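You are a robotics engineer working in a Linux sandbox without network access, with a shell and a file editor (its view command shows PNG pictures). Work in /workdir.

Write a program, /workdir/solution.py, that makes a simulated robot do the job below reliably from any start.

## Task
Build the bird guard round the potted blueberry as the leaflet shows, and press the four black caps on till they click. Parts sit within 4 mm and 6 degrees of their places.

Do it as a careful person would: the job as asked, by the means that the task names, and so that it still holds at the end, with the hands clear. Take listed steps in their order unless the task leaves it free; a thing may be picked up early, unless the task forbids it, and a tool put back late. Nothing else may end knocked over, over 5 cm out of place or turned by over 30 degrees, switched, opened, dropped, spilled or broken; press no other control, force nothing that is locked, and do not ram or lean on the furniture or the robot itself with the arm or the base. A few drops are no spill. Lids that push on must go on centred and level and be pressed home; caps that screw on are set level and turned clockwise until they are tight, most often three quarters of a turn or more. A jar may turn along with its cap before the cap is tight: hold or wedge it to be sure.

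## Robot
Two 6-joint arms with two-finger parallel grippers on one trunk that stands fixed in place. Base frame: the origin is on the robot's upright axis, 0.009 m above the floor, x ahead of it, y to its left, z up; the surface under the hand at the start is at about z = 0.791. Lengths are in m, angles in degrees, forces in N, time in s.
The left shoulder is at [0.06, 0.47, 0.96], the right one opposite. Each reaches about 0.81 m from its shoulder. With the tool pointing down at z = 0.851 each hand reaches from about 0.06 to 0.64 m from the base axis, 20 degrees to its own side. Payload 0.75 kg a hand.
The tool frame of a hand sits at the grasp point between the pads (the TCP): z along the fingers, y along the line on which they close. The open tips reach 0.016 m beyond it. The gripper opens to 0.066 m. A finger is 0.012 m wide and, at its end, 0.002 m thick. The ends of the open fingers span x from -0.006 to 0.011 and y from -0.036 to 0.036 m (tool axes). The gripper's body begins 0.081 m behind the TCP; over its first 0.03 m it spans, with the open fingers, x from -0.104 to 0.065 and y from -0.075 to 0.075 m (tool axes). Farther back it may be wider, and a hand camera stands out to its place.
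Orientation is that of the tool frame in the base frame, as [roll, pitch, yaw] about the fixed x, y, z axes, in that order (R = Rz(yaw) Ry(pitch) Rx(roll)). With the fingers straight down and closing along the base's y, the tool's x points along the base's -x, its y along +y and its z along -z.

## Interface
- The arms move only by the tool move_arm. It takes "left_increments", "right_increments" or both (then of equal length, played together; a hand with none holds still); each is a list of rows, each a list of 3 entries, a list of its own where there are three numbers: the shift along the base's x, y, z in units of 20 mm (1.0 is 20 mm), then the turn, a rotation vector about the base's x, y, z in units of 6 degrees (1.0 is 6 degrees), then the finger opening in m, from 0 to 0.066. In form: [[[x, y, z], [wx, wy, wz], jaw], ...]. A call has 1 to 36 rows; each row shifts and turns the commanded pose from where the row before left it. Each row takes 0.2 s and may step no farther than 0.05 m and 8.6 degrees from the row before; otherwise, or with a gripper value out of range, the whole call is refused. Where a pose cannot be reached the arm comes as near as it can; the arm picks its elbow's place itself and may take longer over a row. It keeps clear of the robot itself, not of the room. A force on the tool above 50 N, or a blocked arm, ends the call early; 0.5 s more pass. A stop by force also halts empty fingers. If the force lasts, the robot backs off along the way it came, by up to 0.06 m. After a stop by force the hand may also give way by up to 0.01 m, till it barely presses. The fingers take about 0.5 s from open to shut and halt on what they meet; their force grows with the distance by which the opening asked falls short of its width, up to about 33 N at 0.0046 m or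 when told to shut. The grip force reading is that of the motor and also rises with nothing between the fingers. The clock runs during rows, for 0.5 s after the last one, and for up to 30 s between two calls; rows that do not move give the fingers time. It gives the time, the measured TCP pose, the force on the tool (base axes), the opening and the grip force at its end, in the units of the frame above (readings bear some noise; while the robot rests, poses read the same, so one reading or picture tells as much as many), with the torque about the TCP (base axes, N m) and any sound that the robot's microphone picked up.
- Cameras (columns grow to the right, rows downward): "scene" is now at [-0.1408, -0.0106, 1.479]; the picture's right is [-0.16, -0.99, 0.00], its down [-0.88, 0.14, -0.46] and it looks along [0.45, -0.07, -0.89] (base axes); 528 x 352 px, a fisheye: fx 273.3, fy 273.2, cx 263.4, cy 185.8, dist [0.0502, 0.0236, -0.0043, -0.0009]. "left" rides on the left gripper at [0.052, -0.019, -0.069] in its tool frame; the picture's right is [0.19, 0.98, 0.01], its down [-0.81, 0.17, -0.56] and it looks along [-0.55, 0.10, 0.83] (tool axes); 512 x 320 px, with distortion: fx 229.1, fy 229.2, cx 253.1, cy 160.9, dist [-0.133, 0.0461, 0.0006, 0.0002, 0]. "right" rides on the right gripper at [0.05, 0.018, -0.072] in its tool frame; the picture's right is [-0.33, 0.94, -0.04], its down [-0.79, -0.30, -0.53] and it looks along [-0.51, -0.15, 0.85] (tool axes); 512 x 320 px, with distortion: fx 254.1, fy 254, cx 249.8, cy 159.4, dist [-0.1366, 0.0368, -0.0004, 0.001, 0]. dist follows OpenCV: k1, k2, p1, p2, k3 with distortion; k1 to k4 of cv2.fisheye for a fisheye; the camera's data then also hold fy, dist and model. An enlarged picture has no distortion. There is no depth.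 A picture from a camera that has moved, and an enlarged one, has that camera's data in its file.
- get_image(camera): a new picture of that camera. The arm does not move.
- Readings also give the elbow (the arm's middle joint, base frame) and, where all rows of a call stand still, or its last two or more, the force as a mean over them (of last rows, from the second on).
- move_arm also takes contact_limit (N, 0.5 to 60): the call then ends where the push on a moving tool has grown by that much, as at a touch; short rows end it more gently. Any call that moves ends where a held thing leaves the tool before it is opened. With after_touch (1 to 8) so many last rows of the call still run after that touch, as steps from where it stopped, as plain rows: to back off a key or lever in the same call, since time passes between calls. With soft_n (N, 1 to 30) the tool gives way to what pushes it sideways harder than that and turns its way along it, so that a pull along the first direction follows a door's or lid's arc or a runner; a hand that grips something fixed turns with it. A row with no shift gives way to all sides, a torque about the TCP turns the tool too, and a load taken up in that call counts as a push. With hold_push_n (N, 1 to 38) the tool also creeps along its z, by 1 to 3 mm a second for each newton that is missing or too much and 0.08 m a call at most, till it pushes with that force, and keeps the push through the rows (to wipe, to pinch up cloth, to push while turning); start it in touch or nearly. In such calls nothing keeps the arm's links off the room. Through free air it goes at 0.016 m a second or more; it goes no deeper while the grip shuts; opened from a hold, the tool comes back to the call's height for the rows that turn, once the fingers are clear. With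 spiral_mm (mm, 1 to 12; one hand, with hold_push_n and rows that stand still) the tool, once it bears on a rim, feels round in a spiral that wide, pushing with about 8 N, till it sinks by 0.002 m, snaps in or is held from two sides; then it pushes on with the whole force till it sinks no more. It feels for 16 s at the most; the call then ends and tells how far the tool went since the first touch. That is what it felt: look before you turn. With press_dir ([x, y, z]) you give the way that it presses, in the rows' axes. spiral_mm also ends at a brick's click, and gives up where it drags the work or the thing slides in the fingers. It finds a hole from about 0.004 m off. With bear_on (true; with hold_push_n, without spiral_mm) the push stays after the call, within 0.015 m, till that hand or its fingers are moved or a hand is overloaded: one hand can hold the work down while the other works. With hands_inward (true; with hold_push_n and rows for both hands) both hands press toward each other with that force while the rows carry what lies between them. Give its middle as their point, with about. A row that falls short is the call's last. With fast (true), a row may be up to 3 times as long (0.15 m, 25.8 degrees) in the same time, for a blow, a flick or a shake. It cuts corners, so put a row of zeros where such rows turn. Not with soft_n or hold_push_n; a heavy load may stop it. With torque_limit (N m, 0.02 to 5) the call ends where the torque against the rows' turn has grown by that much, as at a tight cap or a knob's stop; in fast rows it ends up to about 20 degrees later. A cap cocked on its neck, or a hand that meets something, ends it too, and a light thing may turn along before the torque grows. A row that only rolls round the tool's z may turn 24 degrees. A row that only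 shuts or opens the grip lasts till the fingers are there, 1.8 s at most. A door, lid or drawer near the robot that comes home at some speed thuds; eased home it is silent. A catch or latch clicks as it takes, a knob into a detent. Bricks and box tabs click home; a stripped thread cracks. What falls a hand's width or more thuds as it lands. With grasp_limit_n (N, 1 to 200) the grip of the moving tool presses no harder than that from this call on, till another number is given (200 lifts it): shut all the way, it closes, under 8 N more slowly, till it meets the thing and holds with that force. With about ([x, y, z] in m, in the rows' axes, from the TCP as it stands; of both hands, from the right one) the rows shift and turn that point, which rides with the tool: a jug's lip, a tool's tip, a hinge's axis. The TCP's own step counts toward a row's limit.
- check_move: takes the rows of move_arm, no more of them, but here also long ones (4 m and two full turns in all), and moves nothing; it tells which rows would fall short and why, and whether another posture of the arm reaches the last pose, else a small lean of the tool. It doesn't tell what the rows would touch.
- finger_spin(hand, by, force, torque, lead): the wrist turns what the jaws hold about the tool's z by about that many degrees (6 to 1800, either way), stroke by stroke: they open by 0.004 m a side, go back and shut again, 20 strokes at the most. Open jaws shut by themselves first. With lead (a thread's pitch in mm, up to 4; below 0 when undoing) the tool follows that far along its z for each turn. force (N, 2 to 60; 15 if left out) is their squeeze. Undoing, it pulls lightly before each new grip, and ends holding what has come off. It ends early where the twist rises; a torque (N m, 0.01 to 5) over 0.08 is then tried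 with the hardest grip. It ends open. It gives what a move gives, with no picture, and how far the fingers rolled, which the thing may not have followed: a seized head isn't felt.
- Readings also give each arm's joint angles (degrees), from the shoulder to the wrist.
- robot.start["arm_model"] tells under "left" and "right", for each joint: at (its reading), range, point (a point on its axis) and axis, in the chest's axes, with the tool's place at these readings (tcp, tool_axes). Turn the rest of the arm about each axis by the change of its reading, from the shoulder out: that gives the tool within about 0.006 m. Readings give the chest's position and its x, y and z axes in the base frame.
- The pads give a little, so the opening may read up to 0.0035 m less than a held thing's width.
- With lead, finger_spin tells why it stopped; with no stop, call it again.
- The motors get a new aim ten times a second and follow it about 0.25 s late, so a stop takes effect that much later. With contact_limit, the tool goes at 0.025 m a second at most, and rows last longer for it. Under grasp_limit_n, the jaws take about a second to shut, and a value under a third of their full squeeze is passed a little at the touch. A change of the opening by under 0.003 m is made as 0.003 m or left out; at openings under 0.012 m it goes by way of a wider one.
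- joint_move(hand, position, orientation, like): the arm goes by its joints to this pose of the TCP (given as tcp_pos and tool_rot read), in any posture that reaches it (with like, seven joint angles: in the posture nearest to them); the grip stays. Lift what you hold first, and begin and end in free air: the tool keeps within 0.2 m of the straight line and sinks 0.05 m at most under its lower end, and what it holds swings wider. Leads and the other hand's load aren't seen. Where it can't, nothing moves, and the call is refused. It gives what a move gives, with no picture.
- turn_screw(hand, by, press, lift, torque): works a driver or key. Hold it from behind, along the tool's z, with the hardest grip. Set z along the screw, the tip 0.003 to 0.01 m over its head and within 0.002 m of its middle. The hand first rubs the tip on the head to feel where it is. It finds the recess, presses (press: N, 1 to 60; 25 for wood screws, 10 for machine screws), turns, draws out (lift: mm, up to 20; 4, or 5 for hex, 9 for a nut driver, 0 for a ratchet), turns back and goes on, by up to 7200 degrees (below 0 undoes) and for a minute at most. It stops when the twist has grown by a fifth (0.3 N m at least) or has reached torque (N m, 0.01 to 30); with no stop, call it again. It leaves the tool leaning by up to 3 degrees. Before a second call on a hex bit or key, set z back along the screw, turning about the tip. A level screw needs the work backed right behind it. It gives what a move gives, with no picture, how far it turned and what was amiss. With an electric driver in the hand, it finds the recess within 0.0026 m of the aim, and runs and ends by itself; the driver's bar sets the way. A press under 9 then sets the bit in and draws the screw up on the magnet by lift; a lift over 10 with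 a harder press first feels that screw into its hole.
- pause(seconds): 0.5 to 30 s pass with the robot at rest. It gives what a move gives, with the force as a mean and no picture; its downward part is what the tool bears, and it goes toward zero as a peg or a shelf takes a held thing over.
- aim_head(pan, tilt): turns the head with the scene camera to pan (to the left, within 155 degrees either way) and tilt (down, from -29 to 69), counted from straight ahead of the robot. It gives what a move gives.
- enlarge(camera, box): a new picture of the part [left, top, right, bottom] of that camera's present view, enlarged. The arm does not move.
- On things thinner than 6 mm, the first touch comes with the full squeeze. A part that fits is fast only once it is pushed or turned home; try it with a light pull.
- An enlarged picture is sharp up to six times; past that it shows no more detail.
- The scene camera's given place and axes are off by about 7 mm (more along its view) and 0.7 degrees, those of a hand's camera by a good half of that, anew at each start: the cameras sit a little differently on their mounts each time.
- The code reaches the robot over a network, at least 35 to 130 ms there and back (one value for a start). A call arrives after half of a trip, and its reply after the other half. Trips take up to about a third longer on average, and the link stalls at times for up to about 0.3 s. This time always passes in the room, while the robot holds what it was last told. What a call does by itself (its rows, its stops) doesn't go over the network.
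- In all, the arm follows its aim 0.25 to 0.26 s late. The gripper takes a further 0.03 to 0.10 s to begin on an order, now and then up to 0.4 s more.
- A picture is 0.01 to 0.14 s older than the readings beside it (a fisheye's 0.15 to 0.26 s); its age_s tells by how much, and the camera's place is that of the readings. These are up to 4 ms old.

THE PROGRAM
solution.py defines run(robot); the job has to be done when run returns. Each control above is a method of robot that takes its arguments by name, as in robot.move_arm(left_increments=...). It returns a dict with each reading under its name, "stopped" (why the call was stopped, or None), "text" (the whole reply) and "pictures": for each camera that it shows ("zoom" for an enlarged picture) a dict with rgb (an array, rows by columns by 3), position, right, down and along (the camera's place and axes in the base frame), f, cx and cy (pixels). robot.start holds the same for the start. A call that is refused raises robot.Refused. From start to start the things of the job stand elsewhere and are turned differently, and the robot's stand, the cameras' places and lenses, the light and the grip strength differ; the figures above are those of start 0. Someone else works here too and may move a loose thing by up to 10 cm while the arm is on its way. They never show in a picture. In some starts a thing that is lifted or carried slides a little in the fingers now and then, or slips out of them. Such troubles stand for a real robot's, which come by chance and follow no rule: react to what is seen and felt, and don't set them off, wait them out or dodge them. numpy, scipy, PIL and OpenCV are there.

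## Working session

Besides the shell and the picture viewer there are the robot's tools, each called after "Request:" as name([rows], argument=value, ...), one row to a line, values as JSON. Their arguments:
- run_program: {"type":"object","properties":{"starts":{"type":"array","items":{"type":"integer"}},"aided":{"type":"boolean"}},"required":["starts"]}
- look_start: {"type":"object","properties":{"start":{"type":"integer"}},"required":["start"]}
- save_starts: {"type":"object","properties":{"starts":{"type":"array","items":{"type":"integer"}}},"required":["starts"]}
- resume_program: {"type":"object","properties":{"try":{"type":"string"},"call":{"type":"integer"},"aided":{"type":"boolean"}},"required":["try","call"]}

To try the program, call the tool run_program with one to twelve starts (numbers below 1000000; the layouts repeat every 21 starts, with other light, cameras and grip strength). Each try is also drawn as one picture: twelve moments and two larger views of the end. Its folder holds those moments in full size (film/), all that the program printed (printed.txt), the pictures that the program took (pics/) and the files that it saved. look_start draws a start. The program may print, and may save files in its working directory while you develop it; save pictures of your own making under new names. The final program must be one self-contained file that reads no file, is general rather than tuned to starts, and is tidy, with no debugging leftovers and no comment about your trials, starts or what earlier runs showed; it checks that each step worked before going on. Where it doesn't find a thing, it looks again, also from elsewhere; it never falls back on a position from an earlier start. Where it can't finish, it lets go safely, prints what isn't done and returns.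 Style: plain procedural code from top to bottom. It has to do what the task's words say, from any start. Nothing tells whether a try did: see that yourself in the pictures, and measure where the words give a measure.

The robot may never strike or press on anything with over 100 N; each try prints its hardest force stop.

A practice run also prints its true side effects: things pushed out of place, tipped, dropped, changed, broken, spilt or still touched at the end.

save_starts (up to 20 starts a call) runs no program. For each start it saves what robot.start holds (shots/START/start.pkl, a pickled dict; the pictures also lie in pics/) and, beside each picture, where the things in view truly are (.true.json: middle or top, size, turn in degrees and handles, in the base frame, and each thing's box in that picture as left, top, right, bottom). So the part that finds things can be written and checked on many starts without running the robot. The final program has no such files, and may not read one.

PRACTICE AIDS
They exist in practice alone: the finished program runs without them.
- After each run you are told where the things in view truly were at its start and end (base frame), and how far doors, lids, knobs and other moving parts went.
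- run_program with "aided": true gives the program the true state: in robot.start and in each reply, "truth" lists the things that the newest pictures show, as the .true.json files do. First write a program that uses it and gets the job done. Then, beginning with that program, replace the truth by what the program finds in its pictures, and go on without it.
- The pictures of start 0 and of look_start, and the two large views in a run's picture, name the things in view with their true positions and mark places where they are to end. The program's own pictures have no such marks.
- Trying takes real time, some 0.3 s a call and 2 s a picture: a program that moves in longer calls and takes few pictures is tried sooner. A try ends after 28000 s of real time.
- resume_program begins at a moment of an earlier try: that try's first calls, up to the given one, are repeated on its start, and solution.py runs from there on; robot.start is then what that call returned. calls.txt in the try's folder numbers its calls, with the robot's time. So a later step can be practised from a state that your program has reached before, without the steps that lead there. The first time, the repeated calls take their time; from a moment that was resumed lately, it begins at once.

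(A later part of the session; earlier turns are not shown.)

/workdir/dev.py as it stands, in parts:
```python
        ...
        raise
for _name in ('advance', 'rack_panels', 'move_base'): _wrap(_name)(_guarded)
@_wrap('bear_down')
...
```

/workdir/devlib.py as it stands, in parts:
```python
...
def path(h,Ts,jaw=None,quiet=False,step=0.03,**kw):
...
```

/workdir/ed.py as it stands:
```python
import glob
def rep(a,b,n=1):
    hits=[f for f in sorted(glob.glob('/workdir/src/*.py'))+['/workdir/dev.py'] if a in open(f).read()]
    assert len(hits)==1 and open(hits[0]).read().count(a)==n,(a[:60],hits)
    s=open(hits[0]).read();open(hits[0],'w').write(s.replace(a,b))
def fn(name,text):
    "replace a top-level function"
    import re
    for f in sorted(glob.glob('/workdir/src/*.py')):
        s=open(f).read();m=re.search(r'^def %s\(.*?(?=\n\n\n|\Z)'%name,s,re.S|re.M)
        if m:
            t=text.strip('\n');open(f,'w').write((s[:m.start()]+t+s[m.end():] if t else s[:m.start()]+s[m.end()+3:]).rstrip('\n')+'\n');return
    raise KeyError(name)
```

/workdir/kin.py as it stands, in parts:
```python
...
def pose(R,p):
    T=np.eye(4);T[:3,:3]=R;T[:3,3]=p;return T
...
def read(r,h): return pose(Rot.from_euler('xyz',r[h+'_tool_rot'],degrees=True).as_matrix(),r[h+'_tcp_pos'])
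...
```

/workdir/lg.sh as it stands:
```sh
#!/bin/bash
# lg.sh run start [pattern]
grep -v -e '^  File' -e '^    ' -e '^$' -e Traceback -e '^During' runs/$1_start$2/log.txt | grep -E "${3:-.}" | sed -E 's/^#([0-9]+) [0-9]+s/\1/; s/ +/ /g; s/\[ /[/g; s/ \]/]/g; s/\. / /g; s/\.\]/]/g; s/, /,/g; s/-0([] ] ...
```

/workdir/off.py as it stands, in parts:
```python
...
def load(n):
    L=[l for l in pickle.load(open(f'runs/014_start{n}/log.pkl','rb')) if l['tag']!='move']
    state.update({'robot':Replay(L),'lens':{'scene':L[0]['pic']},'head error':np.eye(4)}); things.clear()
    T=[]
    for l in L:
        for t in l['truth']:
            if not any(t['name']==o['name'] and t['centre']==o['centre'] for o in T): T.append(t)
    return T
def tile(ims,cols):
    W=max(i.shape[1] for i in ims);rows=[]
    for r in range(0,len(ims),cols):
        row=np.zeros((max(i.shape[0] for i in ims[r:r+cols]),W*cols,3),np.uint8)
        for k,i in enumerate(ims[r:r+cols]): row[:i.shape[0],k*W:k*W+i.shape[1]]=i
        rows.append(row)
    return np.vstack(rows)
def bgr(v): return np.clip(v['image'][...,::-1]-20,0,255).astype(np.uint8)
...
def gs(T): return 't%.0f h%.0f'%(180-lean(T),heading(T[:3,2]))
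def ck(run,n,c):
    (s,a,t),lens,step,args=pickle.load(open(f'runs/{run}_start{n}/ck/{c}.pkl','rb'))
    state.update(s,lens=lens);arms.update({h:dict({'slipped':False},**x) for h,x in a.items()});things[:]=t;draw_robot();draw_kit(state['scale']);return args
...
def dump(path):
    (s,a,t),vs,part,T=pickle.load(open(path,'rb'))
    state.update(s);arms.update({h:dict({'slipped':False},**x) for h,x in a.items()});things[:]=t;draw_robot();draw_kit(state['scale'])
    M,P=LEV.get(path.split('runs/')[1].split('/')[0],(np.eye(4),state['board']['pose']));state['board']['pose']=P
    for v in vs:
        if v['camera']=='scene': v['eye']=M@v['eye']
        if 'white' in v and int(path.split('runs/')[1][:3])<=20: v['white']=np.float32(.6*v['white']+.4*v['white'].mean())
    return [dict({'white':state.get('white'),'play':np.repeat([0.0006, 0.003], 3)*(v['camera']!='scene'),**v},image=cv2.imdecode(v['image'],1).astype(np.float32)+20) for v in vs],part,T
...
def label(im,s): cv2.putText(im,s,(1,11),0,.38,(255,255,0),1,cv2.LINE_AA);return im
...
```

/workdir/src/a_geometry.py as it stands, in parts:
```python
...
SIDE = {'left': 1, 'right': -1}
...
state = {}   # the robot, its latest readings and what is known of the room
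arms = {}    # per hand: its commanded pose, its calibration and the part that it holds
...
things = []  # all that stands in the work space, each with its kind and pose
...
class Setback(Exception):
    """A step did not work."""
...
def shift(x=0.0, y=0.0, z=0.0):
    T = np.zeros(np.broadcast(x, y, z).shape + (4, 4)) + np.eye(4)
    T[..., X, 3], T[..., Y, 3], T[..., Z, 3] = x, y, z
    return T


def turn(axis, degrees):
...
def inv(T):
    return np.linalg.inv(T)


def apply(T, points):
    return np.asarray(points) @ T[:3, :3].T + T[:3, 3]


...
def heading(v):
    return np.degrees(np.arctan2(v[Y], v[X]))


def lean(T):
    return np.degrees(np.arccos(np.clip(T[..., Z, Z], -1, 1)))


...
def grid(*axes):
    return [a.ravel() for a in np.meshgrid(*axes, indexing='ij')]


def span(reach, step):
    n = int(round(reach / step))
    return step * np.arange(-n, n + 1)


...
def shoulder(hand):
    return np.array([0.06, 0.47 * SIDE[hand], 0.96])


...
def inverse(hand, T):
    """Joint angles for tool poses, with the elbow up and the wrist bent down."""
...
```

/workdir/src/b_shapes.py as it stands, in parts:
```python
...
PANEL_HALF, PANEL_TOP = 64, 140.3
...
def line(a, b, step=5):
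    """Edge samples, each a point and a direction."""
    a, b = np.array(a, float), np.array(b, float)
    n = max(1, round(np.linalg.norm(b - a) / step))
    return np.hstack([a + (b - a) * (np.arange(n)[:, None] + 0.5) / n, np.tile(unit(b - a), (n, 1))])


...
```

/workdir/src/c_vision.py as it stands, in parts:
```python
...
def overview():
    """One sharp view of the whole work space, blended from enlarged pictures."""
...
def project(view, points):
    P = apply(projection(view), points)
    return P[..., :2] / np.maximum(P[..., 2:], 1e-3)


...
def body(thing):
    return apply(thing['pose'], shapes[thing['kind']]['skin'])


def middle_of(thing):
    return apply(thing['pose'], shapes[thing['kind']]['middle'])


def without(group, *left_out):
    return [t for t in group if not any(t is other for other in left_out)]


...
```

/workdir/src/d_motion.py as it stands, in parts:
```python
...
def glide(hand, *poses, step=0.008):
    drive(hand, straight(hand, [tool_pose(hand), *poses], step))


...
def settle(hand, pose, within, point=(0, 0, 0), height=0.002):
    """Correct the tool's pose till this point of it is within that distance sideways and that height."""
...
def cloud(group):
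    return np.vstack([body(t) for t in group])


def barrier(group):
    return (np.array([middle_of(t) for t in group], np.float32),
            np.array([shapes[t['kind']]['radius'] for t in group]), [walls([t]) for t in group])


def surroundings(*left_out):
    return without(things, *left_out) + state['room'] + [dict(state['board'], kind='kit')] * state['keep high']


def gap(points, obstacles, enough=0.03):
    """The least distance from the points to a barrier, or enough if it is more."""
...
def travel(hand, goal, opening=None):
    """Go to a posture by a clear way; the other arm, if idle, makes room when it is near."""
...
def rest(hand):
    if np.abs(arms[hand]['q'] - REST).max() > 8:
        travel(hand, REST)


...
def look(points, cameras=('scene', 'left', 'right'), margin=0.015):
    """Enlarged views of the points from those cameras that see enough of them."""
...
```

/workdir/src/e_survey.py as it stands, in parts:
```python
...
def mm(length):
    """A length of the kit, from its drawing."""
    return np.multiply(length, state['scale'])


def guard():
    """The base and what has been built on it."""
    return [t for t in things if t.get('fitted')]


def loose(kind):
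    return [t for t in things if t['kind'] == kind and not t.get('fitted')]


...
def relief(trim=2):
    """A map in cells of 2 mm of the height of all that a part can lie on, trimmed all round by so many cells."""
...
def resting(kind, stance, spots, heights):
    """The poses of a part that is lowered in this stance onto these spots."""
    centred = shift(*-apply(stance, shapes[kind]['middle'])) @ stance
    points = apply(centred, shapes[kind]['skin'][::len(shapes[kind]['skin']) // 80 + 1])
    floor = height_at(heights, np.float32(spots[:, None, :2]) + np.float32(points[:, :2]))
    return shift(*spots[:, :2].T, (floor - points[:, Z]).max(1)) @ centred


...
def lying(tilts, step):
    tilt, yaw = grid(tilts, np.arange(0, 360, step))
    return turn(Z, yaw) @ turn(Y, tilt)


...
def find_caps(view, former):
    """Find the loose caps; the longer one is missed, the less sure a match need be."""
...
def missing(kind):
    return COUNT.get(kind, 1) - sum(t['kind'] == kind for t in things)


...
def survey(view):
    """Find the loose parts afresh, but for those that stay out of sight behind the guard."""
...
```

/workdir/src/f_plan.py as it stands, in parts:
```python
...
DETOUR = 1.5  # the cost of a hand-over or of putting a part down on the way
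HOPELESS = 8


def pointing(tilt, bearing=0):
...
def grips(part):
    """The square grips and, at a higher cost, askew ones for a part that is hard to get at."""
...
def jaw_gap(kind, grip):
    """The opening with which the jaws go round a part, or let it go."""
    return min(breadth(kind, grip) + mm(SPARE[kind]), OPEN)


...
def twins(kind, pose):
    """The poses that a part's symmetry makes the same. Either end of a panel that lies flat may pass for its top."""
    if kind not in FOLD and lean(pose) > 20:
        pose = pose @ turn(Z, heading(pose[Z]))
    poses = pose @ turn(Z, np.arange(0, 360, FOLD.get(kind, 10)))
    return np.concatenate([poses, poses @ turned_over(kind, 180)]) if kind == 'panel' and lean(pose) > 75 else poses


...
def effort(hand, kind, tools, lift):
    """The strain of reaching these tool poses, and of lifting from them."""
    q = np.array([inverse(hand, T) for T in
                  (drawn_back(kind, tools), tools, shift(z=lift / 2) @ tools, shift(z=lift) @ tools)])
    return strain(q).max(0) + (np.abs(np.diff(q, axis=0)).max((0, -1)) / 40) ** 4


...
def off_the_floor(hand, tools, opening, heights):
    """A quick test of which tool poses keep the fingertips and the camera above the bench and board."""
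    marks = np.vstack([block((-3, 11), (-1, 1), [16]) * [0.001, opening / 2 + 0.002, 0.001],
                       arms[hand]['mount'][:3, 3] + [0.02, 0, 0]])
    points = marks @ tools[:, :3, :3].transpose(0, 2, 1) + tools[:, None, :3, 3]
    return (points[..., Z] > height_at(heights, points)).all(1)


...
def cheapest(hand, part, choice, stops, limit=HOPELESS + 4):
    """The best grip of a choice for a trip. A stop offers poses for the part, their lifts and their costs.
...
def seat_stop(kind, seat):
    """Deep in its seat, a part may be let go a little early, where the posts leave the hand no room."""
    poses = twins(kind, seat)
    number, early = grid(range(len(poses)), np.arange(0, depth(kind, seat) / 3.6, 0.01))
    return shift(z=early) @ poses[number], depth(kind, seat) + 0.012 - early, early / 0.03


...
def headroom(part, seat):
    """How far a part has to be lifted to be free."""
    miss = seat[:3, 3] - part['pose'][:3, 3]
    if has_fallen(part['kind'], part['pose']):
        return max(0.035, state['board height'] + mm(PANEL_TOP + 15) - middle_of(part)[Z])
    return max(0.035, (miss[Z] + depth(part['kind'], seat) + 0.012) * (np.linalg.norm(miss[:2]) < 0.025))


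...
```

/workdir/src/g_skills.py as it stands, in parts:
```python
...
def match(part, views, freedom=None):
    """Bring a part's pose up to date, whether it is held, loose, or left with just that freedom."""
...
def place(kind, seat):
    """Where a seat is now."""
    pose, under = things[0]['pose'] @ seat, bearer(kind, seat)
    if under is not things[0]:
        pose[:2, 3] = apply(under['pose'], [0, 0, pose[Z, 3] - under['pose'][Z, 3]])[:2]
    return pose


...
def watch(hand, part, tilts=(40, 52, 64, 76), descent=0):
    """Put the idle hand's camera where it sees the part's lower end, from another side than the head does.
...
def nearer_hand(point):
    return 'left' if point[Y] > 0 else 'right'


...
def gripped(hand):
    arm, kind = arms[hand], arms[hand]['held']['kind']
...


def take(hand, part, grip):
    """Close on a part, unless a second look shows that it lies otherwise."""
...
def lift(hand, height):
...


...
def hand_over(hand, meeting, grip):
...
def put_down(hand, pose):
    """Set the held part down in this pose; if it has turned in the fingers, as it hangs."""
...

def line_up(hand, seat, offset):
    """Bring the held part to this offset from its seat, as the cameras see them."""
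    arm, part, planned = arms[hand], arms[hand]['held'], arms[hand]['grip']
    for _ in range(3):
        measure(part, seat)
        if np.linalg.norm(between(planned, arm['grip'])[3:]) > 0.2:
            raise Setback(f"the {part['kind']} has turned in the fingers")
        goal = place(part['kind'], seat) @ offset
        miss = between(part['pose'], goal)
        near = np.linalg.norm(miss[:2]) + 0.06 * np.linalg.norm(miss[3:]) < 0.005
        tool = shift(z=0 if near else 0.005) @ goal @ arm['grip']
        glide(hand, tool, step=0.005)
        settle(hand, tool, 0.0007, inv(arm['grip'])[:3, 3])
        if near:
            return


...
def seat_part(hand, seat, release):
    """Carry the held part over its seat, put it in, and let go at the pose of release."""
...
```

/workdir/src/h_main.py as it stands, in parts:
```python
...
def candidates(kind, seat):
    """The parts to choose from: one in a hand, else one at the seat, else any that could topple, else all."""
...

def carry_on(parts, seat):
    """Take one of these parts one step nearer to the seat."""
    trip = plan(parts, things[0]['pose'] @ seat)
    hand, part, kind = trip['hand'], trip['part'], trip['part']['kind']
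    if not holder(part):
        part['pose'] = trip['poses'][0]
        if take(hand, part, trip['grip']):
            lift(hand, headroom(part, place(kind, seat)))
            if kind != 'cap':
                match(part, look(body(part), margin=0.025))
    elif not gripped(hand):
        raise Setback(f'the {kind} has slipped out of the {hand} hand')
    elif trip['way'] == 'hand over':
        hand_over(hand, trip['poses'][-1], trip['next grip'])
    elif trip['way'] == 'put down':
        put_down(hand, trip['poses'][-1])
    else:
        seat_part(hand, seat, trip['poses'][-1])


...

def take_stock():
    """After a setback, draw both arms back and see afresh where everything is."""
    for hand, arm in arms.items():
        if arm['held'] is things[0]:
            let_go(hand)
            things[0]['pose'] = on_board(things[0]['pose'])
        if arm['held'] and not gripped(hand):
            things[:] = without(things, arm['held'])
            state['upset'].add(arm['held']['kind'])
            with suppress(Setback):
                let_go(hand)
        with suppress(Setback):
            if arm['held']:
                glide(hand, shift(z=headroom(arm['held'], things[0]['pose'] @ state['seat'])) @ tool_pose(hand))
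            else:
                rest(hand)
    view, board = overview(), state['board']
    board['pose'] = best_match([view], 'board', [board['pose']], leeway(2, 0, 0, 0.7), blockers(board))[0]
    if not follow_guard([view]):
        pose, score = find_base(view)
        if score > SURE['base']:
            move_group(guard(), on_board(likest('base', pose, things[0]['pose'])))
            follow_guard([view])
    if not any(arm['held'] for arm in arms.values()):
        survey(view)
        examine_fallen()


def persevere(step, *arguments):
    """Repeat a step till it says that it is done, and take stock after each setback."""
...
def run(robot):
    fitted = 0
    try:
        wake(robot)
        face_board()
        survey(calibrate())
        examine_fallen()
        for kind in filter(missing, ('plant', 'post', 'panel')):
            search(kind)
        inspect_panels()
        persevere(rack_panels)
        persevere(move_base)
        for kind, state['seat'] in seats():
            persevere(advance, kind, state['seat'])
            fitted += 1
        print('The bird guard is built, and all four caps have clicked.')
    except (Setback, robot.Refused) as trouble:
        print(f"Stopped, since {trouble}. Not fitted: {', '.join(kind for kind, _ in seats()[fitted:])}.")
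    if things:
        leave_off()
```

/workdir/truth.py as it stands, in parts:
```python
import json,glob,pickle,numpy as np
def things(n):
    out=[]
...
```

```bash
cd /workdir && ls runs/024_start55/ck | sort -n | tail -5 | tr '\n' ' '; cat > t90.py <<'EOF'
exec(open('off.py').read())
c=sorted(int(f[:-4]) for f in os.listdir('runs/024_start55/ck'))[-1]
ck('024',55,c)
print(c,[ (t['kind'],middle_of(t).round(3)) for t in things if not t.get('fitted')], state['board height'], state['board']['pose'][:3,3], things[0]['pose'][:3,3])
cap=loose('cap')[0]; m=middle_of(cap); print('in board',apply(inv(state['board']['pose']),m)/state['scale'], 'heading',heading(cap['pose'][:3,Z]),lean(cap['pose']))
for h in SIDE: print(h,np.linalg.norm((m-shoulder(h))[:2]),heading(m-shoulder(h)))
H=relief(0);scene=cloud(without(things, cap)), barrier(surroundings(cap))
for st in list(lying([83],30))+[np.eye(4)]:
    cap['pose']=resting('cap',st,m[None],relief())[0]
    G,C=grips(cap);P=twins('cap',cap['pose'])
    out=[]
    for hand in SIDE:
        tools=(P[None]@G[:,None])
        ok=[];e=[]
        for g,T in zip(G,tools):
            s=(T[:,Z,Z]<.1)&(np.abs(T[:,Z,Y])<.4); f=off_the_floor(hand,T,jaw_gap('cap',g),H); ee=np.full(len(T),np.inf)
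            if s.any(): ee[s]=effort(hand,'cap',T[s],0.035)
            ok.append(s&f);e.append(ee)
        ok=np.array(ok);e=np.array(e)
        ef=np.where(ok,e,np.inf);i=np.unravel_index(ef.argmin(),ef.shape)
        cost,g,tr=cheapest(hand,cap,(G,C),[(P,0.035,0)],100)
        out.append('%s reach %.1f +floor %.1f (%s) n%d all %.1f %s'%(hand,e.min(),ef.min(),gs(tools[i]),np.isfinite(ef).sum(),cost,(gs(tr[0]@G[g]),C[g].round(1),inverse(hand,tr[0]@G[g]).round()) if tr else ''))
    print('%4.0f'%heading(st[:3,Z]),*out)
EOF
time python3 t90.py
```

```text
549.pkl 555.pkl 565.pkl 587.pkl 593.pkl 593 [('board', array([ 0.46, -0.1 ,  0.81])), ('scarer', array([ 0.52, -0.22,  0.84])), ('cap', array([0.73, 0.03, 0.81]))] 0.8083503569476941 [ 0.46 -0.1   0.81] [ 0.48 -0.1   0.81]
in board [250.23 148.53   0.37] heading 60.09064277544932 82.79548958904743
left 0.800177400610715 -33.663019047495936
right 0.8306748884977921 36.70202980443826
   0 left reach inf +floor inf (t98 h180) n0 all inf  right reach inf +floor inf (t98 h180) n0 all inf 
  30 left reach inf +floor inf (t98 h-150) n0 all inf  right reach inf +floor inf (t98 h-150) n0 all inf 
  60 left reach inf +floor inf (t98 h-120) n0 all inf  right reach inf +floor inf (t98 h-120) n0 all inf 
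  90 left reach inf +floor inf (t98 h-90) n0 all inf  right reach inf +floor inf (t98 h-90) n0 all inf 
 120 left reach inf +floor inf (t98 h-60) n0 all inf  right reach inf +floor inf (t98 h-60) n0 all inf 
 150 left reach inf +floor inf (t98 h-30) n0 all inf  right reach inf +floor inf (t98 h-30) n0 all inf 
 180 left reach inf +floor inf (t98 h-0) n0 all inf  right reach inf +floor inf (t98 h-0) n0 all inf 
-150 left reach inf +floor inf (t98 h30) n0 all inf  right reach inf +floor inf (t98 h30) n0 all inf 
-120 left reach inf +floor inf (t98 h60) n0 all inf  right reach inf +floor inf (t98 h60) n0 all inf 
 -90 left reach inf +floor inf (t98 h90) n0 all inf  right reach inf +floor inf (t98 h90) n0 all inf 
 -60 left reach inf +floor inf (t98 h120) n0 all inf  right reach inf +floor inf (t98 h120) n0 all inf 
 -30 left reach inf +floor inf (t98 h150) n0 all inf  right reach inf +floor inf (t98 h150) n0 all inf 
   0 left reach inf +floor inf (t15 h0) n0 all inf  right reach inf +floor inf (t15 h0) n0 all inf 
real	0m17.690s
user	0m17.173s
sys	0m0.253s
```

```bash
cd /workdir && cat > t91.py <<'EOF'
exec(open('off.py').read())
import json
def at(f,u,v,z):
    c=json.load(open(f));d=np.array(c['along'])+(u-c['cx'])/c['f']*np.array(c['right'])+(v-c['cy'])/c['f']*np.array(c['down']);p=np.array(c['position']);return p+d*(z-p[2])/d[2]
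np.set_printoptions(precision=3)
print(at('runs/035_start202/pics/009_zoom.json',252,403,.808), at('runs/035_start202/pics/010_zoom.json',203,714-528,.820),'true .408 .057', at('runs/035_start202/pics/008_zoom.json',913-528,146,.808),'true .451 .285')
# far caps in all dev runs
import re
rows=[]
for d in sorted(glob.glob('runs/02[0-8]_start*')):
    if not os.path.isdir(d+'/ck'): continue
    cs=sorted(int(f[:-4]) for f in os.listdir(d+'/ck'));best=None
    for c in cs:
        try: (s,a,t),*_=pickle.load(open(f'{d}/ck/{c}.pkl','rb'))
        except Exception as e: continue
        for x in t:
            if x['kind']=='cap' and not x.get('fitted') and x['pose'][2,3]<.86:
                m=apply(x['pose'],[0,0,.016]);r=min(np.linalg.norm(m-shoulder(h)) for h in SIDE)
                if best is None or r>best[0]: best=(r,m,c,lean(x['pose']),heading(x['pose'][:3,2]))
    n=int(d.split('start')[1])
    if best and best[0]>.70: rows.append((n%21,d[5:],best))
for r in sorted(rows,key=lambda r:r[0]): print(r[0],r[1],'%.3f'%r[2][0],r[2][1],r[2][2],'%.0f %.0f'%r[2][3:])
EOF
python3 t91.py
```

```text
[0.718 0.014 0.808] [0.414 0.048 0.82 ] true .408 .057 [0.459 0.279 0.808] true .451 .285
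1 024_start43 0.735 [0.706 0.153 0.81 ] 69 83 -72
1 026_start85 0.701 [0.669 0.156 0.81 ] 69 83 -62
1 028_start106 0.703 [0.672 0.158 0.81 ] 71 83 -72
7 026_start91 0.714 [0.699 0.188 0.81 ] 572 83 48
7 028_start112 0.709 [0.694 0.192 0.809] 523 83 58
13 024_start55 0.814 [0.726 0.027 0.809] 70 83 60
```

```bash
cd /workdir && cat > t92.py <<'EOF'
exec(open('off.py').read())
ck('024',55,593)
cap=loose('cap')[0]; m0=middle_of(cap)
for r in [float(a) for a in sys.argv[1:]]:
    h=np.sqrt(r*r-.151**2);m=np.r_[.06+h*np.cos(.47),.47-h*np.sin(.47),.809];out=[]
    for st in list(lying([83],30))+[np.eye(4)]:
        cap['pose']=resting('cap',st,m[None],relief())[0]
        cost,g,tr=cheapest('left',cap,grips(cap),[(twins('cap',cap['pose']),0.035,0)])
        out.append('%.1f'%cost)
    print(r,m,*out,flush=True)
EOF
(python3 t92.py 0.69 0.71 0.73 & python3 t92.py 0.72 0.74 0.75; wait) | sort; cat src/d_motion.py
```

```text
0.69 [0.66 0.17 0.81] 1.0 3.4 4.0 4.0 3.6 3.3 3.5 3.7 4.0 4.1 3.4 0.8 0.0
0.71 [0.68 0.16 0.81] 1.5 3.7 4.1 3.8 2.1 2.7 2.1 3.6 4.2 3.7 1.9 1.7 0.2
0.72 [0.69 0.15 0.81] 3.1 3.7 4.2 4.1 3.5 2.9 3.0 3.7 4.2 4.1 3.7 3.3 0.4
0.73 [0.7  0.15 0.81] 3.7 3.9 4.4 4.7 3.7 3.4 3.2 4.1 4.3 4.5 4.0 3.5 0.4
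0.74 [0.71 0.14 0.81] 4.2 4.6 4.7 5.5 4.7 3.7 3.6 4.6 4.7 5.1 4.9 4.8 0.6
0.75 [0.71 0.14 0.81] 5.5 5.7 5.2 6.9 6.6 4.6 4.8 5.9 5.1 6.2 5.2 5.6 1.5
# ---------------------------------------------------------------- driving the arms

OPEN = 0.066
REST = np.array([0, -42, 92, 0, 100, 0.0])
SAG = np.array([0, 0.18, 0.12, 0.7, 0.4, 0])  # degrees that a joint hangs below its command per N m
GIVE = np.array([0, 0.21, 0.22, 0.7, 0.5, 0])  # and that its command must lead it per N m of a push


def friction(hand, q):
    """By how many degrees each joint stops short of its command."""
    return np.array([0.08, 0.15 + 0.1 * abs(gravity_torques(hand, q)[1]), 0.3, 0.15, 0.15, 0.02])


def reading_error(hand, q):
    """True joint angles less their readings."""
    return arms[hand]['offsets'] + arms[hand]['flex'] * gravity_torques(hand, q)


def read_pose(reply, hand):
    T = shift(*reply[hand + '_tcp_pos'])
    T[:3, :3] = Rotation.from_euler('xyz', reply[hand + '_tool_rot'], degrees=True).as_matrix()
    return T


def as_read(hand):
    """Turns a pose of the truly mounted arm into one as the robot reckons it."""
    return shift(*shoulder(hand)) @ inv(arms[hand]['shoulder'])


def take_readings(reply):
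    state['reply'] = reply
    for hand, arm in arms.items():
        arm['read'] = inverse(hand, inv(as_read(hand)) @ read_pose(reply, hand))
        arm['q'] = arm['read'] + reading_error(hand, arm['read'])
        arm['width'] = reply[hand + '_gripper_width']
        arm['slipped'] |= f'({hand} hand): the held thing left' in str(reply.get('stopped'))
        if arm['held']:
            arm['held']['pose'] = tool_pose(hand) @ inv(arm['grip'])


def tool_pose(hand):
    return forward(hand, arms[hand]['q'])


def resting_command(hand):
    """The joint command that would hold the arm where it is, were there no friction."""
    q = arms[hand]['read']
    return q - SAG * gravity_torques(hand, q)


def send(hand, commands, **options):
    """Move through these joint commands, a row for each."""
    arm, rows = arms[hand], []
    poses = as_read(hand) @ forward(hand, [arm['command'], *commands])
    for A, B in zip(poses, poses[1:]):
        step = between(A, B)
        n = int(max(np.linalg.norm(step[:3]) / 0.049, np.degrees(np.linalg.norm(step[3:])) / 8.5)) + 1
        rows += [[(step[:3] / n / 0.02).tolist(), (np.degrees(step[3:]) / n / 6).tolist(), float(arm['jaw'])]] * n
    arm['command'] = commands[-1]
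    for i in range(0, len(rows), 36):
        reply = state['robot'].move_arm(**{hand + '_increments': rows[i:i + 36]}, **options)
        take_readings(reply)
        state['clicks'] += any(sound in str(reply.get('heard')) for sound in ('click', 'snap'))
        if reply['stopped'] or 'out of reach' in reply['text']:
            arm['command'] = arm['read'] if reply['stopped'] else resting_command(hand)
            raise Setback(f"the {hand} arm was stopped ({reply['stopped'] or 'out of reach'})")


def drive(hand, path, free=True):
    """Follow true joint angles, allowing for sag and friction. In free air, learn from where the arm ends up."""
    arm, commands = arms[hand], []
    last = arm['q'] if free else arm['aim']
    lead = np.clip(arm['command'] - resting_command(hand), -friction(hand, last), friction(hand, last)) \
        if free else arm['lead']
    for q in path:
        moving = np.abs(q - last) > 0.06
        lead = np.where(moving, friction(hand, q) * np.sign(q - last), lead)
        last = np.where(moving, q, last)
        read = q - reading_error(hand, q)
        commands.append(read - SAG * gravity_torques(hand, read) + lead)
    arm['aim'], arm['lead'] = path[-1], lead
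    send(hand, commands)
    if free:
        arm['command'] = arm['command'] + 0.5 * np.clip(arm['q'] - path[-1], -1.5, 1.5)


def straight(hand, poses, step):
    """Joint angles along straight lines from the first tool pose through the others."""
    way = []
    for A, B in zip(poses, poses[1:]):
        d = between(A, B)
        n = int(max(np.linalg.norm(d[:3]), 0.15 * np.linalg.norm(d[3:])) / step) + 1
        way += [nudge(A, d * (i + 1) / n) for i in range(n)]
    path = inverse(hand, np.array(way))
    if path[:, 2].min() < 17 or path[:, 4].min() < 6 or np.abs(np.diff([arms[hand]['q'], *path], axis=0)).max() > 60:
        raise Setback(f'the {hand} arm cannot go straight there')
    return path


def glide(hand, *poses, step=0.008):
    drive(hand, straight(hand, [tool_pose(hand), *poses], step))


def feel(hand, *poses, step=0.003):
    """Glide on from the last aim while in touch with something."""
    drive(hand, straight(hand, [forward(hand, arms[hand]['aim']), *poses], step), free=False)


def settle(hand, pose, within, point=(0, 0, 0), height=0.002):
    """Correct the tool's pose till this point of it is within that distance sideways and that height."""
    for _ in range(5):
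        miss = apply(tool_pose(hand), point) - apply(pose, point)
        if np.linalg.norm(miss[:2]) < within and abs(miss[Z]) < height \
                and np.linalg.norm(between(tool_pose(hand), pose)[3:]) < 0.005 + 10 * within:
            return
        glide(hand, shift(z=miss[Z] * (abs(miss[Z]) < height)) @ pose)


def set_jaw(hand, opening, **options):
    arms[hand].update(jaw=min(opening, OPEN), slipped=False)
    send(hand, [arms[hand]['command']], **options)


# ---------------------------------------------------------------- keeping clear

def gripper_things(hand, tool, opening):
    finger = shift(y=opening / 2)
    return [{'kind': kind, 'pose': pose, 'hand': hand} for kind, pose in
            (('finger', tool @ finger), ('finger', tool @ np.diag([1, -1, 1, 1]) @ finger), (hand, tool))]


def arm_things(hand, q=None, opening=None):
    _, fore, _, tool = links(hand, arms[hand]['q'] if q is None else q)
    return gripper_things(hand, tool, arms[hand]['width'] if opening is None else opening) \
        + [{'kind': 'forearm', 'pose': fore, 'hand': hand}]


def cloud(group):
    return np.vstack([body(t) for t in group])


def barrier(group):
    return (np.array([middle_of(t) for t in group], np.float32),
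            np.array([shapes[t['kind']]['radius'] for t in group]), [walls([t]) for t in group])


def surroundings(*left_out):
    return without(things, *left_out) + state['room'] + [dict(state['board'], kind='kit')] * state['keep high']


def gap(points, obstacles, enough=0.03):
    """The least distance from the points to a barrier, or enough if it is more."""
    middles, radii, solids = obstacles
    points = np.float32(points)
    near = (points ** 2).sum(1)[:, None] - 2 * points @ middles.T + (middles ** 2).sum(1) < (radii + enough) ** 2
    for i in np.flatnonzero(near.any(0)):
        planes, first = solids[i]
        distances = points[near[:, i]] @ planes[:, :3].T + planes[:, 3]
        enough = min(enough, np.maximum.reduceat(distances, first, axis=1).min())
    return enough


def stride(hand, a, b):
    """Roughly how far the hand travels between two postures."""
    poses = forward(hand, np.linspace(a, b, 5))
    marks = poses[:, :3] @ np.array([[0, 0, 0, 1], [0.25, 0, 0, 1], [0, 0.25, 0, 1], [0, 0, -0.25, 1]]).T
    return np.linalg.norm(np.diff(marks, axis=0), axis=1).sum(0).max() + 1e-6


def levelled(hand, q):
    """The posture, changed so that a held plant stays upright."""
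    arm = arms[hand]
    if not arm['held'] or arm['held']['kind'] != 'plant':
        return q
    tool = forward(hand, q)
    up = (tool @ inv(arm['grip']))[:3, Z]
    return inverse(hand, nudge(tool, [0, 0, 0, *unit(np.cross(up, [0, 0, 1])) * np.arccos(min(up[Z], 1))]))


def branch(hand, q, toward, boldness):
    """A random posture near this one, but higher."""
    if chance.random() < 0.4:
        rise = chance.uniform(0, 0.2 * boldness) * chance.normal([0, 0, 1], 0.4)
        return inverse(hand, shift(*rise) @ forward(hand, q))
    q = q + chance.uniform(0, boldness, 6) * (toward - q)
    up = chance.uniform(0, 50 * boldness)
    bend = up * chance.uniform(-0.2, 1.5)
    return q + [0, -up, bend, 0, (up - bend) * np.cos(np.radians(q[3])), 0]


def route(hand, goal):
    """Postures that lead to the goal clear of everything, or None."""
    arm = arms[hand]
    held, start = arm['held'], arm['q']
    obstacles = barrier(surroundings(held) + arm_things(OTHER[hand]))

    def room(q):
        level = levelled(hand, q)
        moving = arm_things(hand, level, max(arm['width'], arm['jaw']))
        if held:
            moving.append({'kind': held['kind'], 'pose': moving[2]['pose'] @ inv(arm['grip'])})
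        return gap(cloud(moving), obstacles) if np.abs(level - q).max() < 8 or strain(level) < 0.9 else -1

    ends = [(forward(hand, q)[:3, 3], room(q) - 0.002) for q in (start, goal)]

    def clear(a, b):
        for q in chance.permutation(np.linspace(a, b, int(stride(hand, a, b) / 0.015) + 2)):
            tcp = forward(hand, q)[:3, 3]
            if room(q) < min(margin, *(free + 6 * margin * np.linalg.norm(tcp - end) for end, free in ends)):
                return False
        return True

    trees = [[start]], [[goal]]
    for attempt in range(1200 * (ends[1][1] > -0.004)):
        margin = 0.02 - 0.012 * attempt / 1200
        own, others = trees[attempt % 2], trees[1 - attempt % 2]
        way = own[int(len(own) * chance.random() ** 2)]
        if attempt:
            way = way + [branch(hand, way[-1], others[0][0], min(1, 0.2 + attempt / 200))]
            if strain(way[-1]) > 5 or not clear(*way[-2:]):
                continue
            own.append(way)
        onward = min(others, key=lambda other: np.abs((other[-1] - way[-1]) * [1, 3, 2, 1, 1, 0.5]).sum())
        if clear(way[-1], onward[-1]):
            way = (way + onward[::-1])[::1 - 2 * (attempt % 2)]
            for i in [*range(1, len(way) - 1)] * 3:
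                tighter = (way[i - 1] + 2 * way[i] + way[i + 1]) / 4
                if clear(way[i - 1], tighter) and clear(tighter, way[i + 1]):
                    way[i] = tighter
            return way
    return None


def travel(hand, goal, opening=None):
    """Go to a posture by a clear way; the other arm, if idle, makes room when it is near."""
    arm, other = arms[hand], OTHER[hand]
    if opening is not None:
        arm['jaw'] = opening
    may_leave = goal is not REST and not arms[other]['held']
    crowded = gap(cloud(arm_things(hand, goal)), barrier(arm_things(other)), 0.07) < 0.06
    way = None if may_leave and crowded else route(hand, goal)
    if way is None and may_leave:
        rest(other)
        way = route(hand, goal)
    if way is None:
        raise Setback(f'the {hand} arm finds no clear way')
    reached = np.cumsum([0] + [stride(hand, a, b) for a, b in zip(way, way[1:])])
    rows = int(reached[-1] / (0.026 if arm['held'] else 0.034)) + 3
    pace = np.minimum(np.minimum(np.arange(rows) + 1, np.arange(rows, 0, -1)), 3)
    progress = np.cumsum(pace) / pace.sum() * reached[-1]
    path = np.transpose([np.interp(progress, reached, joint) for joint in np.transpose(way)])
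    drive(hand, [levelled(hand, q) for q in path])


def rest(hand):
    if np.abs(arms[hand]['q'] - REST).max() > 8:
        travel(hand, REST)


def viewpoints(hand, target, headings, tilts, distances, rolls=(0,)):
    """Postures in which the hand's camera sees the target past the fingers."""
    mount = arms[hand]['mount']
    bearing, tilt, distance, roll = grid(headings, tilts, distances, rolls)
    sight = shift(*target) @ turn(Z, bearing) @ turn(Y, 180 - tilt) @ turn(Z, roll) @ shift(z=-distance)
    postures = inverse(hand, sight @ turn(Y, lean(mount) - 15) @ shift(*-mount[:3, 3]))
    return postures[strain(postures) < 0.5]


def look(points, cameras=('scene', 'left', 'right'), margin=0.015):
    """Enlarged views of the points from those cameras that see enough of them."""
    views = []
    for camera in cameras:
        eye = camera_pose(camera)[:3, 3]
        if np.mean(hidden(eye, points, blockers())) < 0.94 \
                and (camera == 'scene' or np.linalg.norm(points.mean(0) - eye) < 0.5):
            views.append(snap(camera, points[~hidden(eye, points, arm_things('left') + arm_things('right'))], margin))
    return [view for view in views if view]


def blockers(*left_out):
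    return without(things, *left_out) + arm_things('left') + arm_things('right')
```

```bash
cd /workdir && grep -n "^[A-Z_, ]* = " src/b_shapes.py && sed -n 92,95p src/b_shapes.py && cat > /tmp/e2.py <<'EOF'
import sys; sys.path.insert(0,'/workdir')
from ed import *
rep("""HOPELESS = 8
""","""HOPELESS = 8
REACH = 0.745  # the farthest from a shoulder that a cap can well be picked up
""")
fn('plan','''
def options(hand, part, lift):
    """The grips that a hand may choose from, and the stop at which it fetches the part unless it has it."""
    if holder(part):
        return (arms[hand]['grip'][None], np.zeros(1)), []
    return grips(part), [(twins(part['kind'], part['pose']), lift, 0)]


def plan(parts, seat):
    """The best next trip for one of these parts toward the seat."""
    trips = [(hand, part, seat, *options(hand, part, headroom(part, seat)))
             for part in parts for hand in SIDE if holder(part) in (hand, None)]
    plans, trips = [], [trip for trip in trips if not trip[4] or cheapest(*trip[:2], *trip[3:])[0] < np.inf]
    for hand, part, _, choice, fetch in trips:
        cost, g, poses = cheapest(hand, part, choice, fetch + [seat_stop(part['kind'], seat)])
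        plans.append({'cost': cost, 'way': 'seat', 'hand': hand, 'grip': choice[0][g], 'poses': poses, 'part': part})
    if plans and min(p['cost'] for p in plans) > DETOUR + 0.7:
        for trip in trips:
            detours = hand_over_plans if trip[1]['kind'] in ('post', 'panel') else put_down_plans
            plans += [dict(p, part=trip[1]) for p in detours(*trip)]
    if not plans or min(p['cost'] for p in plans) == np.inf:
        for part in parts:
            part['lost'] = not holder(part)
        raise Setback(f"no hand can take the {parts[0]['kind']} to its place")
    return min(plans, key=lambda p: p['cost'])


def remoteness(point):
    return min(np.linalg.norm(point - shoulder(hand)) for hand in SIDE)


def raking_plans(hand, panel, cap):
    """Ways to swing a panel like a door, upright and just above the bench, so that it pushes the cap nearer."""
    spot, obstacles = np.r_[middle_of(cap)[:2], body(cap)[:, Z].min() + 0.007], barrier(surroundings(panel, cap))
    choice, fetch = options(hand, panel, 0.035)
    for bearing, way in zip(*grid(heading(spot - shoulder(hand)) + span(40, 5), (-1, 1))):
        hinges = shift(*spot) @ turn(Z, bearing) @ shift(-0.16) @ turn(Z, way * np.arange(-11, 40, 5))
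        swing = hinges @ shift(0.18 - mm(PANEL_HALF)) @ turn(Z, -90)
        left = remoteness(apply(hinges[-1], [0.16, 0, 0]))
        room = gap(cloud([dict(panel, pose=pose) for pose in swing]), obstacles)
        if left < remoteness(spot) - 0.03 and room > -0.004:
            cost, g, poses = cheapest(hand, panel, choice, fetch + [(pose[None], 0.035, 0) for pose in swing[::5]])
            if poses:
                yield {'cost': cost + 40 * left - 200 * room, 'hand': hand, 'grip': choice[0][g], 'poses': poses,
                       'part': panel, 'swing': swing}
''')
fn('carry_on','''
def pick_up(trip, seat):
    hand, part = trip['hand'], trip['part']
    part['pose'] = trip['poses'][0]
    if take(hand, part, trip['grip']):
        lift(hand, headroom(part, place(part['kind'], seat)))
        if part['kind'] != 'cap':
            match(part, look(body(part), margin=0.025))


def carry_on(parts, seat):
    """Take one of these parts one step nearer to the seat."""
    trip = plan(parts, things[0]['pose'] @ seat)
    hand, part = trip['hand'], trip['part']
    if not holder(part):
        pick_up(trip, seat)
    elif not gripped(hand):
        raise Setback(f"the {part['kind']} has slipped out of the {hand} hand")
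    elif trip['way'] == 'hand over':
        hand_over(hand, trip['poses'][-1], trip['next grip'])
    elif trip['way'] == 'put down':
        put_down(hand, trip['poses'][-1])
    else:
        seat_part(hand, seat, trip['poses'][-1])
''')
rep('''def take_stock():
''','''def rake_caps(seat):
    """Use the last panel to push a cap that lies out of reach nearer; say whether there is no more to push."""
    panel = candidates('panel', seat)[0]
    for cap in [cap for cap in loose('cap') if remoteness(middle_of(cap)) > REACH]:
        hand = holder(panel) or nearer_hand(middle_of(cap))
        if not holder(panel):
            watch(hand, cap)
            match(cap, look(body(cap), margin=0.025))
        for trip in sorted(raking_plans(hand, panel, cap), key=lambda p: p['cost'])[:1]:
            if holder(panel):
                rake(hand, trip['swing'], cap)
            else:
                pick_up(trip, seat)
            return False
    return True


def take_stock():
''')
rep('''def line_up(hand, seat, offset):
''','''def rake(hand, swing, cap):
    """Lower the held panel beside a cap and lead it through these poses. Then see where the cap has got to."""
    tools = swing @ arms[hand]['grip']
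    travel(hand, inverse(hand, shift(z=0.035) @ tools[0]))
    settle(hand, shift(z=0.03) @ tools[0], 0.002)
    glide(hand, *tools, tools[-2], shift(z=0.035) @ tools[-2], step=0.003)
    things[:] = without(things, cap)
    rest(hand)
    find_caps(overview(), [])


def line_up(hand, seat, offset):
''')
rep('''            persevere(advance, kind, state['seat'])
            fitted += 1
''','''            if kind == 'panel' and sum(t['kind'] == kind for t in guard()) == 3:
                if missing('cap'):
                    take_stock()
                persevere(rake_caps, state['seat'])
            persevere(advance, kind, state['seat'])
            fitted += 1
''')
rep("for _name in ('advance', 'rack_panels', 'move_base')","for _name in ('advance', 'rack_panels', 'move_base', 'rake_caps')")
EOF
python3 /tmp/e2.py; ./lg.sh 024 55 'CKPT step'
```

```text
3:BASE_TOP, BASE_FLOOR, PITCH = 31, 5, 70
4:POST_SHOULDER, POST_TOP, POST_HALF = 168, 188.5, 11.1
5:PANEL_HALF, PANEL_TOP = 64, 140.3
6:SAUCER_FLOOR, ROOF_PLATE, ROOF_BOSS = 3.5, 5, 31.5
7:BOARD_THICK, HOLDER_TOP, RAIL_HALF = 12, 20.2, 51
8:HOLDERS = {'post': [(-98.2 + 70 * i, 309.8) for i in range(4)],  # fixed to the board, from its middle
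21:    P = [(x + i * half_x, y + j * half_y, z) for i, j in ((1, 1), (-1, 1), (-1, -1), (1, -1))]
    shapes['pin'] = shape(scale, [lathe(pin, range(0, 360, 45))], [circle(0, POST_TOP, 2.3, 8)], [pin])

    w, top = PANEL_HALF, PANEL_TOP
    bars = [((w, 0), (w, top), 5), ((-w, 0), (-w, top), 5), ((-w, top), (w, top), 4), ((-w, 0), (w, 0), 6),
70 CKPT step 0 () wall 155 cpu 20
70 CKPT step 0 () wall 155 cpu 20
83 CKPT step 0 ('saucer',) wall 179 cpu 21
112 CKPT step 1 ('plant',) wall 224 cpu 24
136 CKPT step 2 ('post',) wall 271 cpu 25
167 CKPT step 3 ('post',) wall 347 cpu 29
209 CKPT step 4 ('post',) wall 449 cpu 34
239 CKPT step 5 ('post',) wall 515 cpu 37
276 CKPT step 6 ('panel',) wall 583 cpu 41
320 CKPT step 7 ('panel',) wall 714 cpu 61
360 CKPT step 8 ('panel',) wall 840 cpu 74
393 CKPT step 9 ('panel',) wall 922 cpu 78
438 CKPT step 10 ('roof',) wall 1023 cpu 82
469 CKPT step 11 ('cap',) wall 1095 cpu 89
507 CKPT step 12 ('cap',) wall 1186 cpu 94
555 CKPT step 13 ('cap',) wall 1355 cpu 110
593 CKPT step 14 ('cap',) wall 1446 cpu 114
```

```bash
cd /workdir && cat > t93.py <<'EOF'
exec(open('off.py').read())
ck('024',55,393)
print([ (t['kind'],middle_of(t).round(3)) for t in things if not t.get('fitted')])
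cap=max(loose('cap'),key=lambda c:remoteness(middle_of(c)));panel=loose('panel')[0]
t0=time.time()
for p in raking_plans('left',panel,cap):
    print('%.1f'%p['cost'],heading(p['swing'][0][:3,Y]).round(),heading(p['swing'][-1][:3,Y]).round(),p['grip'][:3,3]*1000,gs(p['grip']),[inverse('left',P@p['grip']).round() for P in p['poses']])
print(time.time()-t0)
hand='left'
spot, obstacles = np.r_[middle_of(cap)[:2], body(cap)[:, Z].min() + 0.007], barrier(surroundings(panel, cap))
choice, fetch = options(hand, panel, 0.035)
for bearing in heading(spot - shoulder(hand)) + span(40, 5):
    hinges = shift(*spot) @ turn(Z, bearing) @ shift(-0.16) @ turn(Z, np.arange(-11, 40, 5))
    swing = hinges @ shift(0.18 - mm(PANEL_HALF)) @ turn(Z, -90)
    left = remoteness(apply(hinges[-1], [0.16, 0, 0]))
    room = gap(cloud([dict(panel, pose=pose) for pose in swing]), obstacles)
    print('%.0f %.3f %.4f'%(bearing,left,room),[round(cheapest(hand,panel,choice,[(P[None],.035,0)])[0],1) for P in swing[::5]])
EOF
python3 t93.py
```

```text
[('board', array([ 0.46, -0.1 ,  0.81])), ('roof', array([ 0.49, -0.34,  0.82])), ('panel', array([0.6 , 0.09, 0.88])), ('scarer', array([ 0.52, -0.22,  0.84])), ('cap', array([0.41, 0.05, 0.82])), ('cap', array([0.44, 0.27, 0.81])), ('cap', array([0.32, 0.18, 0.81])), ('cap', array([0.73, 0.03, 0.81]))]
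0.1007072925567627
-74 0.858 -0.0670 [inf, np.float64(0.5), np.float64(1.0)]
-69 0.850 -0.0610 [np.float64(3.4), np.float64(0.2), np.float64(0.7)]
-64 0.841 -0.0544 [np.float64(0.7), np.float64(0.1), np.float64(0.6)]
-59 0.832 -0.0471 [np.float64(0.3), np.float64(0.2), np.float64(0.5)]
-54 0.823 -0.0393 [np.float64(0.1), np.float64(0.4), np.float64(0.4)]
-49 0.814 -0.0309 [np.float64(0.0), np.float64(0.3), np.float64(0.1)]
-44 0.805 -0.0221 [np.float64(0.0), np.float64(0.4), np.float64(0.0)]
-39 0.796 -0.0141 [np.float64(0.2), np.float64(0.3), np.float64(0.0)]
-34 0.787 -0.0072 [np.float64(0.3), np.float64(0.2), np.float64(0.1)]
-29 0.778 -0.0046 [np.float64(0.4), np.float64(0.1), np.float64(0.1)]
-24 0.769 -0.0046 [np.float64(0.4), np.float64(0.0), np.float64(0.3)]
-19 0.761 -0.0046 [np.float64(0.3), np.float64(0.0), np.float64(2.0)]
-14 0.753 -0.0046 [np.float64(0.4), np.float64(0.2), np.float64(4.1)]
-9 0.746 -0.0046 [np.float64(0.5), np.float64(1.1), inf]
-4 0.739 -0.0046 [np.float64(1.2), np.float64(5.5), inf]
1 0.733 -0.0046 [inf, inf, inf]
6 0.727 -0.0046 [inf, inf, inf]
```

```bash
cd /workdir && cat > t94.py <<'EOF'
exec(open('off.py').read())
import json
ims=[]
seen=set()
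for d in sorted(glob.glob('runs/02[5-8]_start*'))[::-1]:
    n=int(d.split('start')[1])
    f=sorted(glob.glob(d+'/o/*survey.pkl'))
    if n%21 in seen or not f: continue
    seen.add(n%21)
    vs,_,_=dump(f[0]);v=vs[0];im=bgr(v).copy();B=state['board']['pose']
    for x,c in((280,(0,0,255)),(300,(0,255,255))):
        P=project(v,apply(B,mm([[x,60,-12],[x,440,-12]])));cv2.line(im,*[tuple(map(int,p)) for p in P],c,1)
    c=project(v,apply(B,mm([270,250,0]))).astype(int);im=cv2.copyMakeBorder(im,200,200,200,200,0)[c[1]+200-70:c[1]+200+50,c[0]+200-190:c[0]+200+190]
    ims.append(label(im.copy(),str(n%21)))
cv2.imwrite('v/m.png',tile(ims,4))
EOF
python3 t94.py
```

```text
(no output)
```

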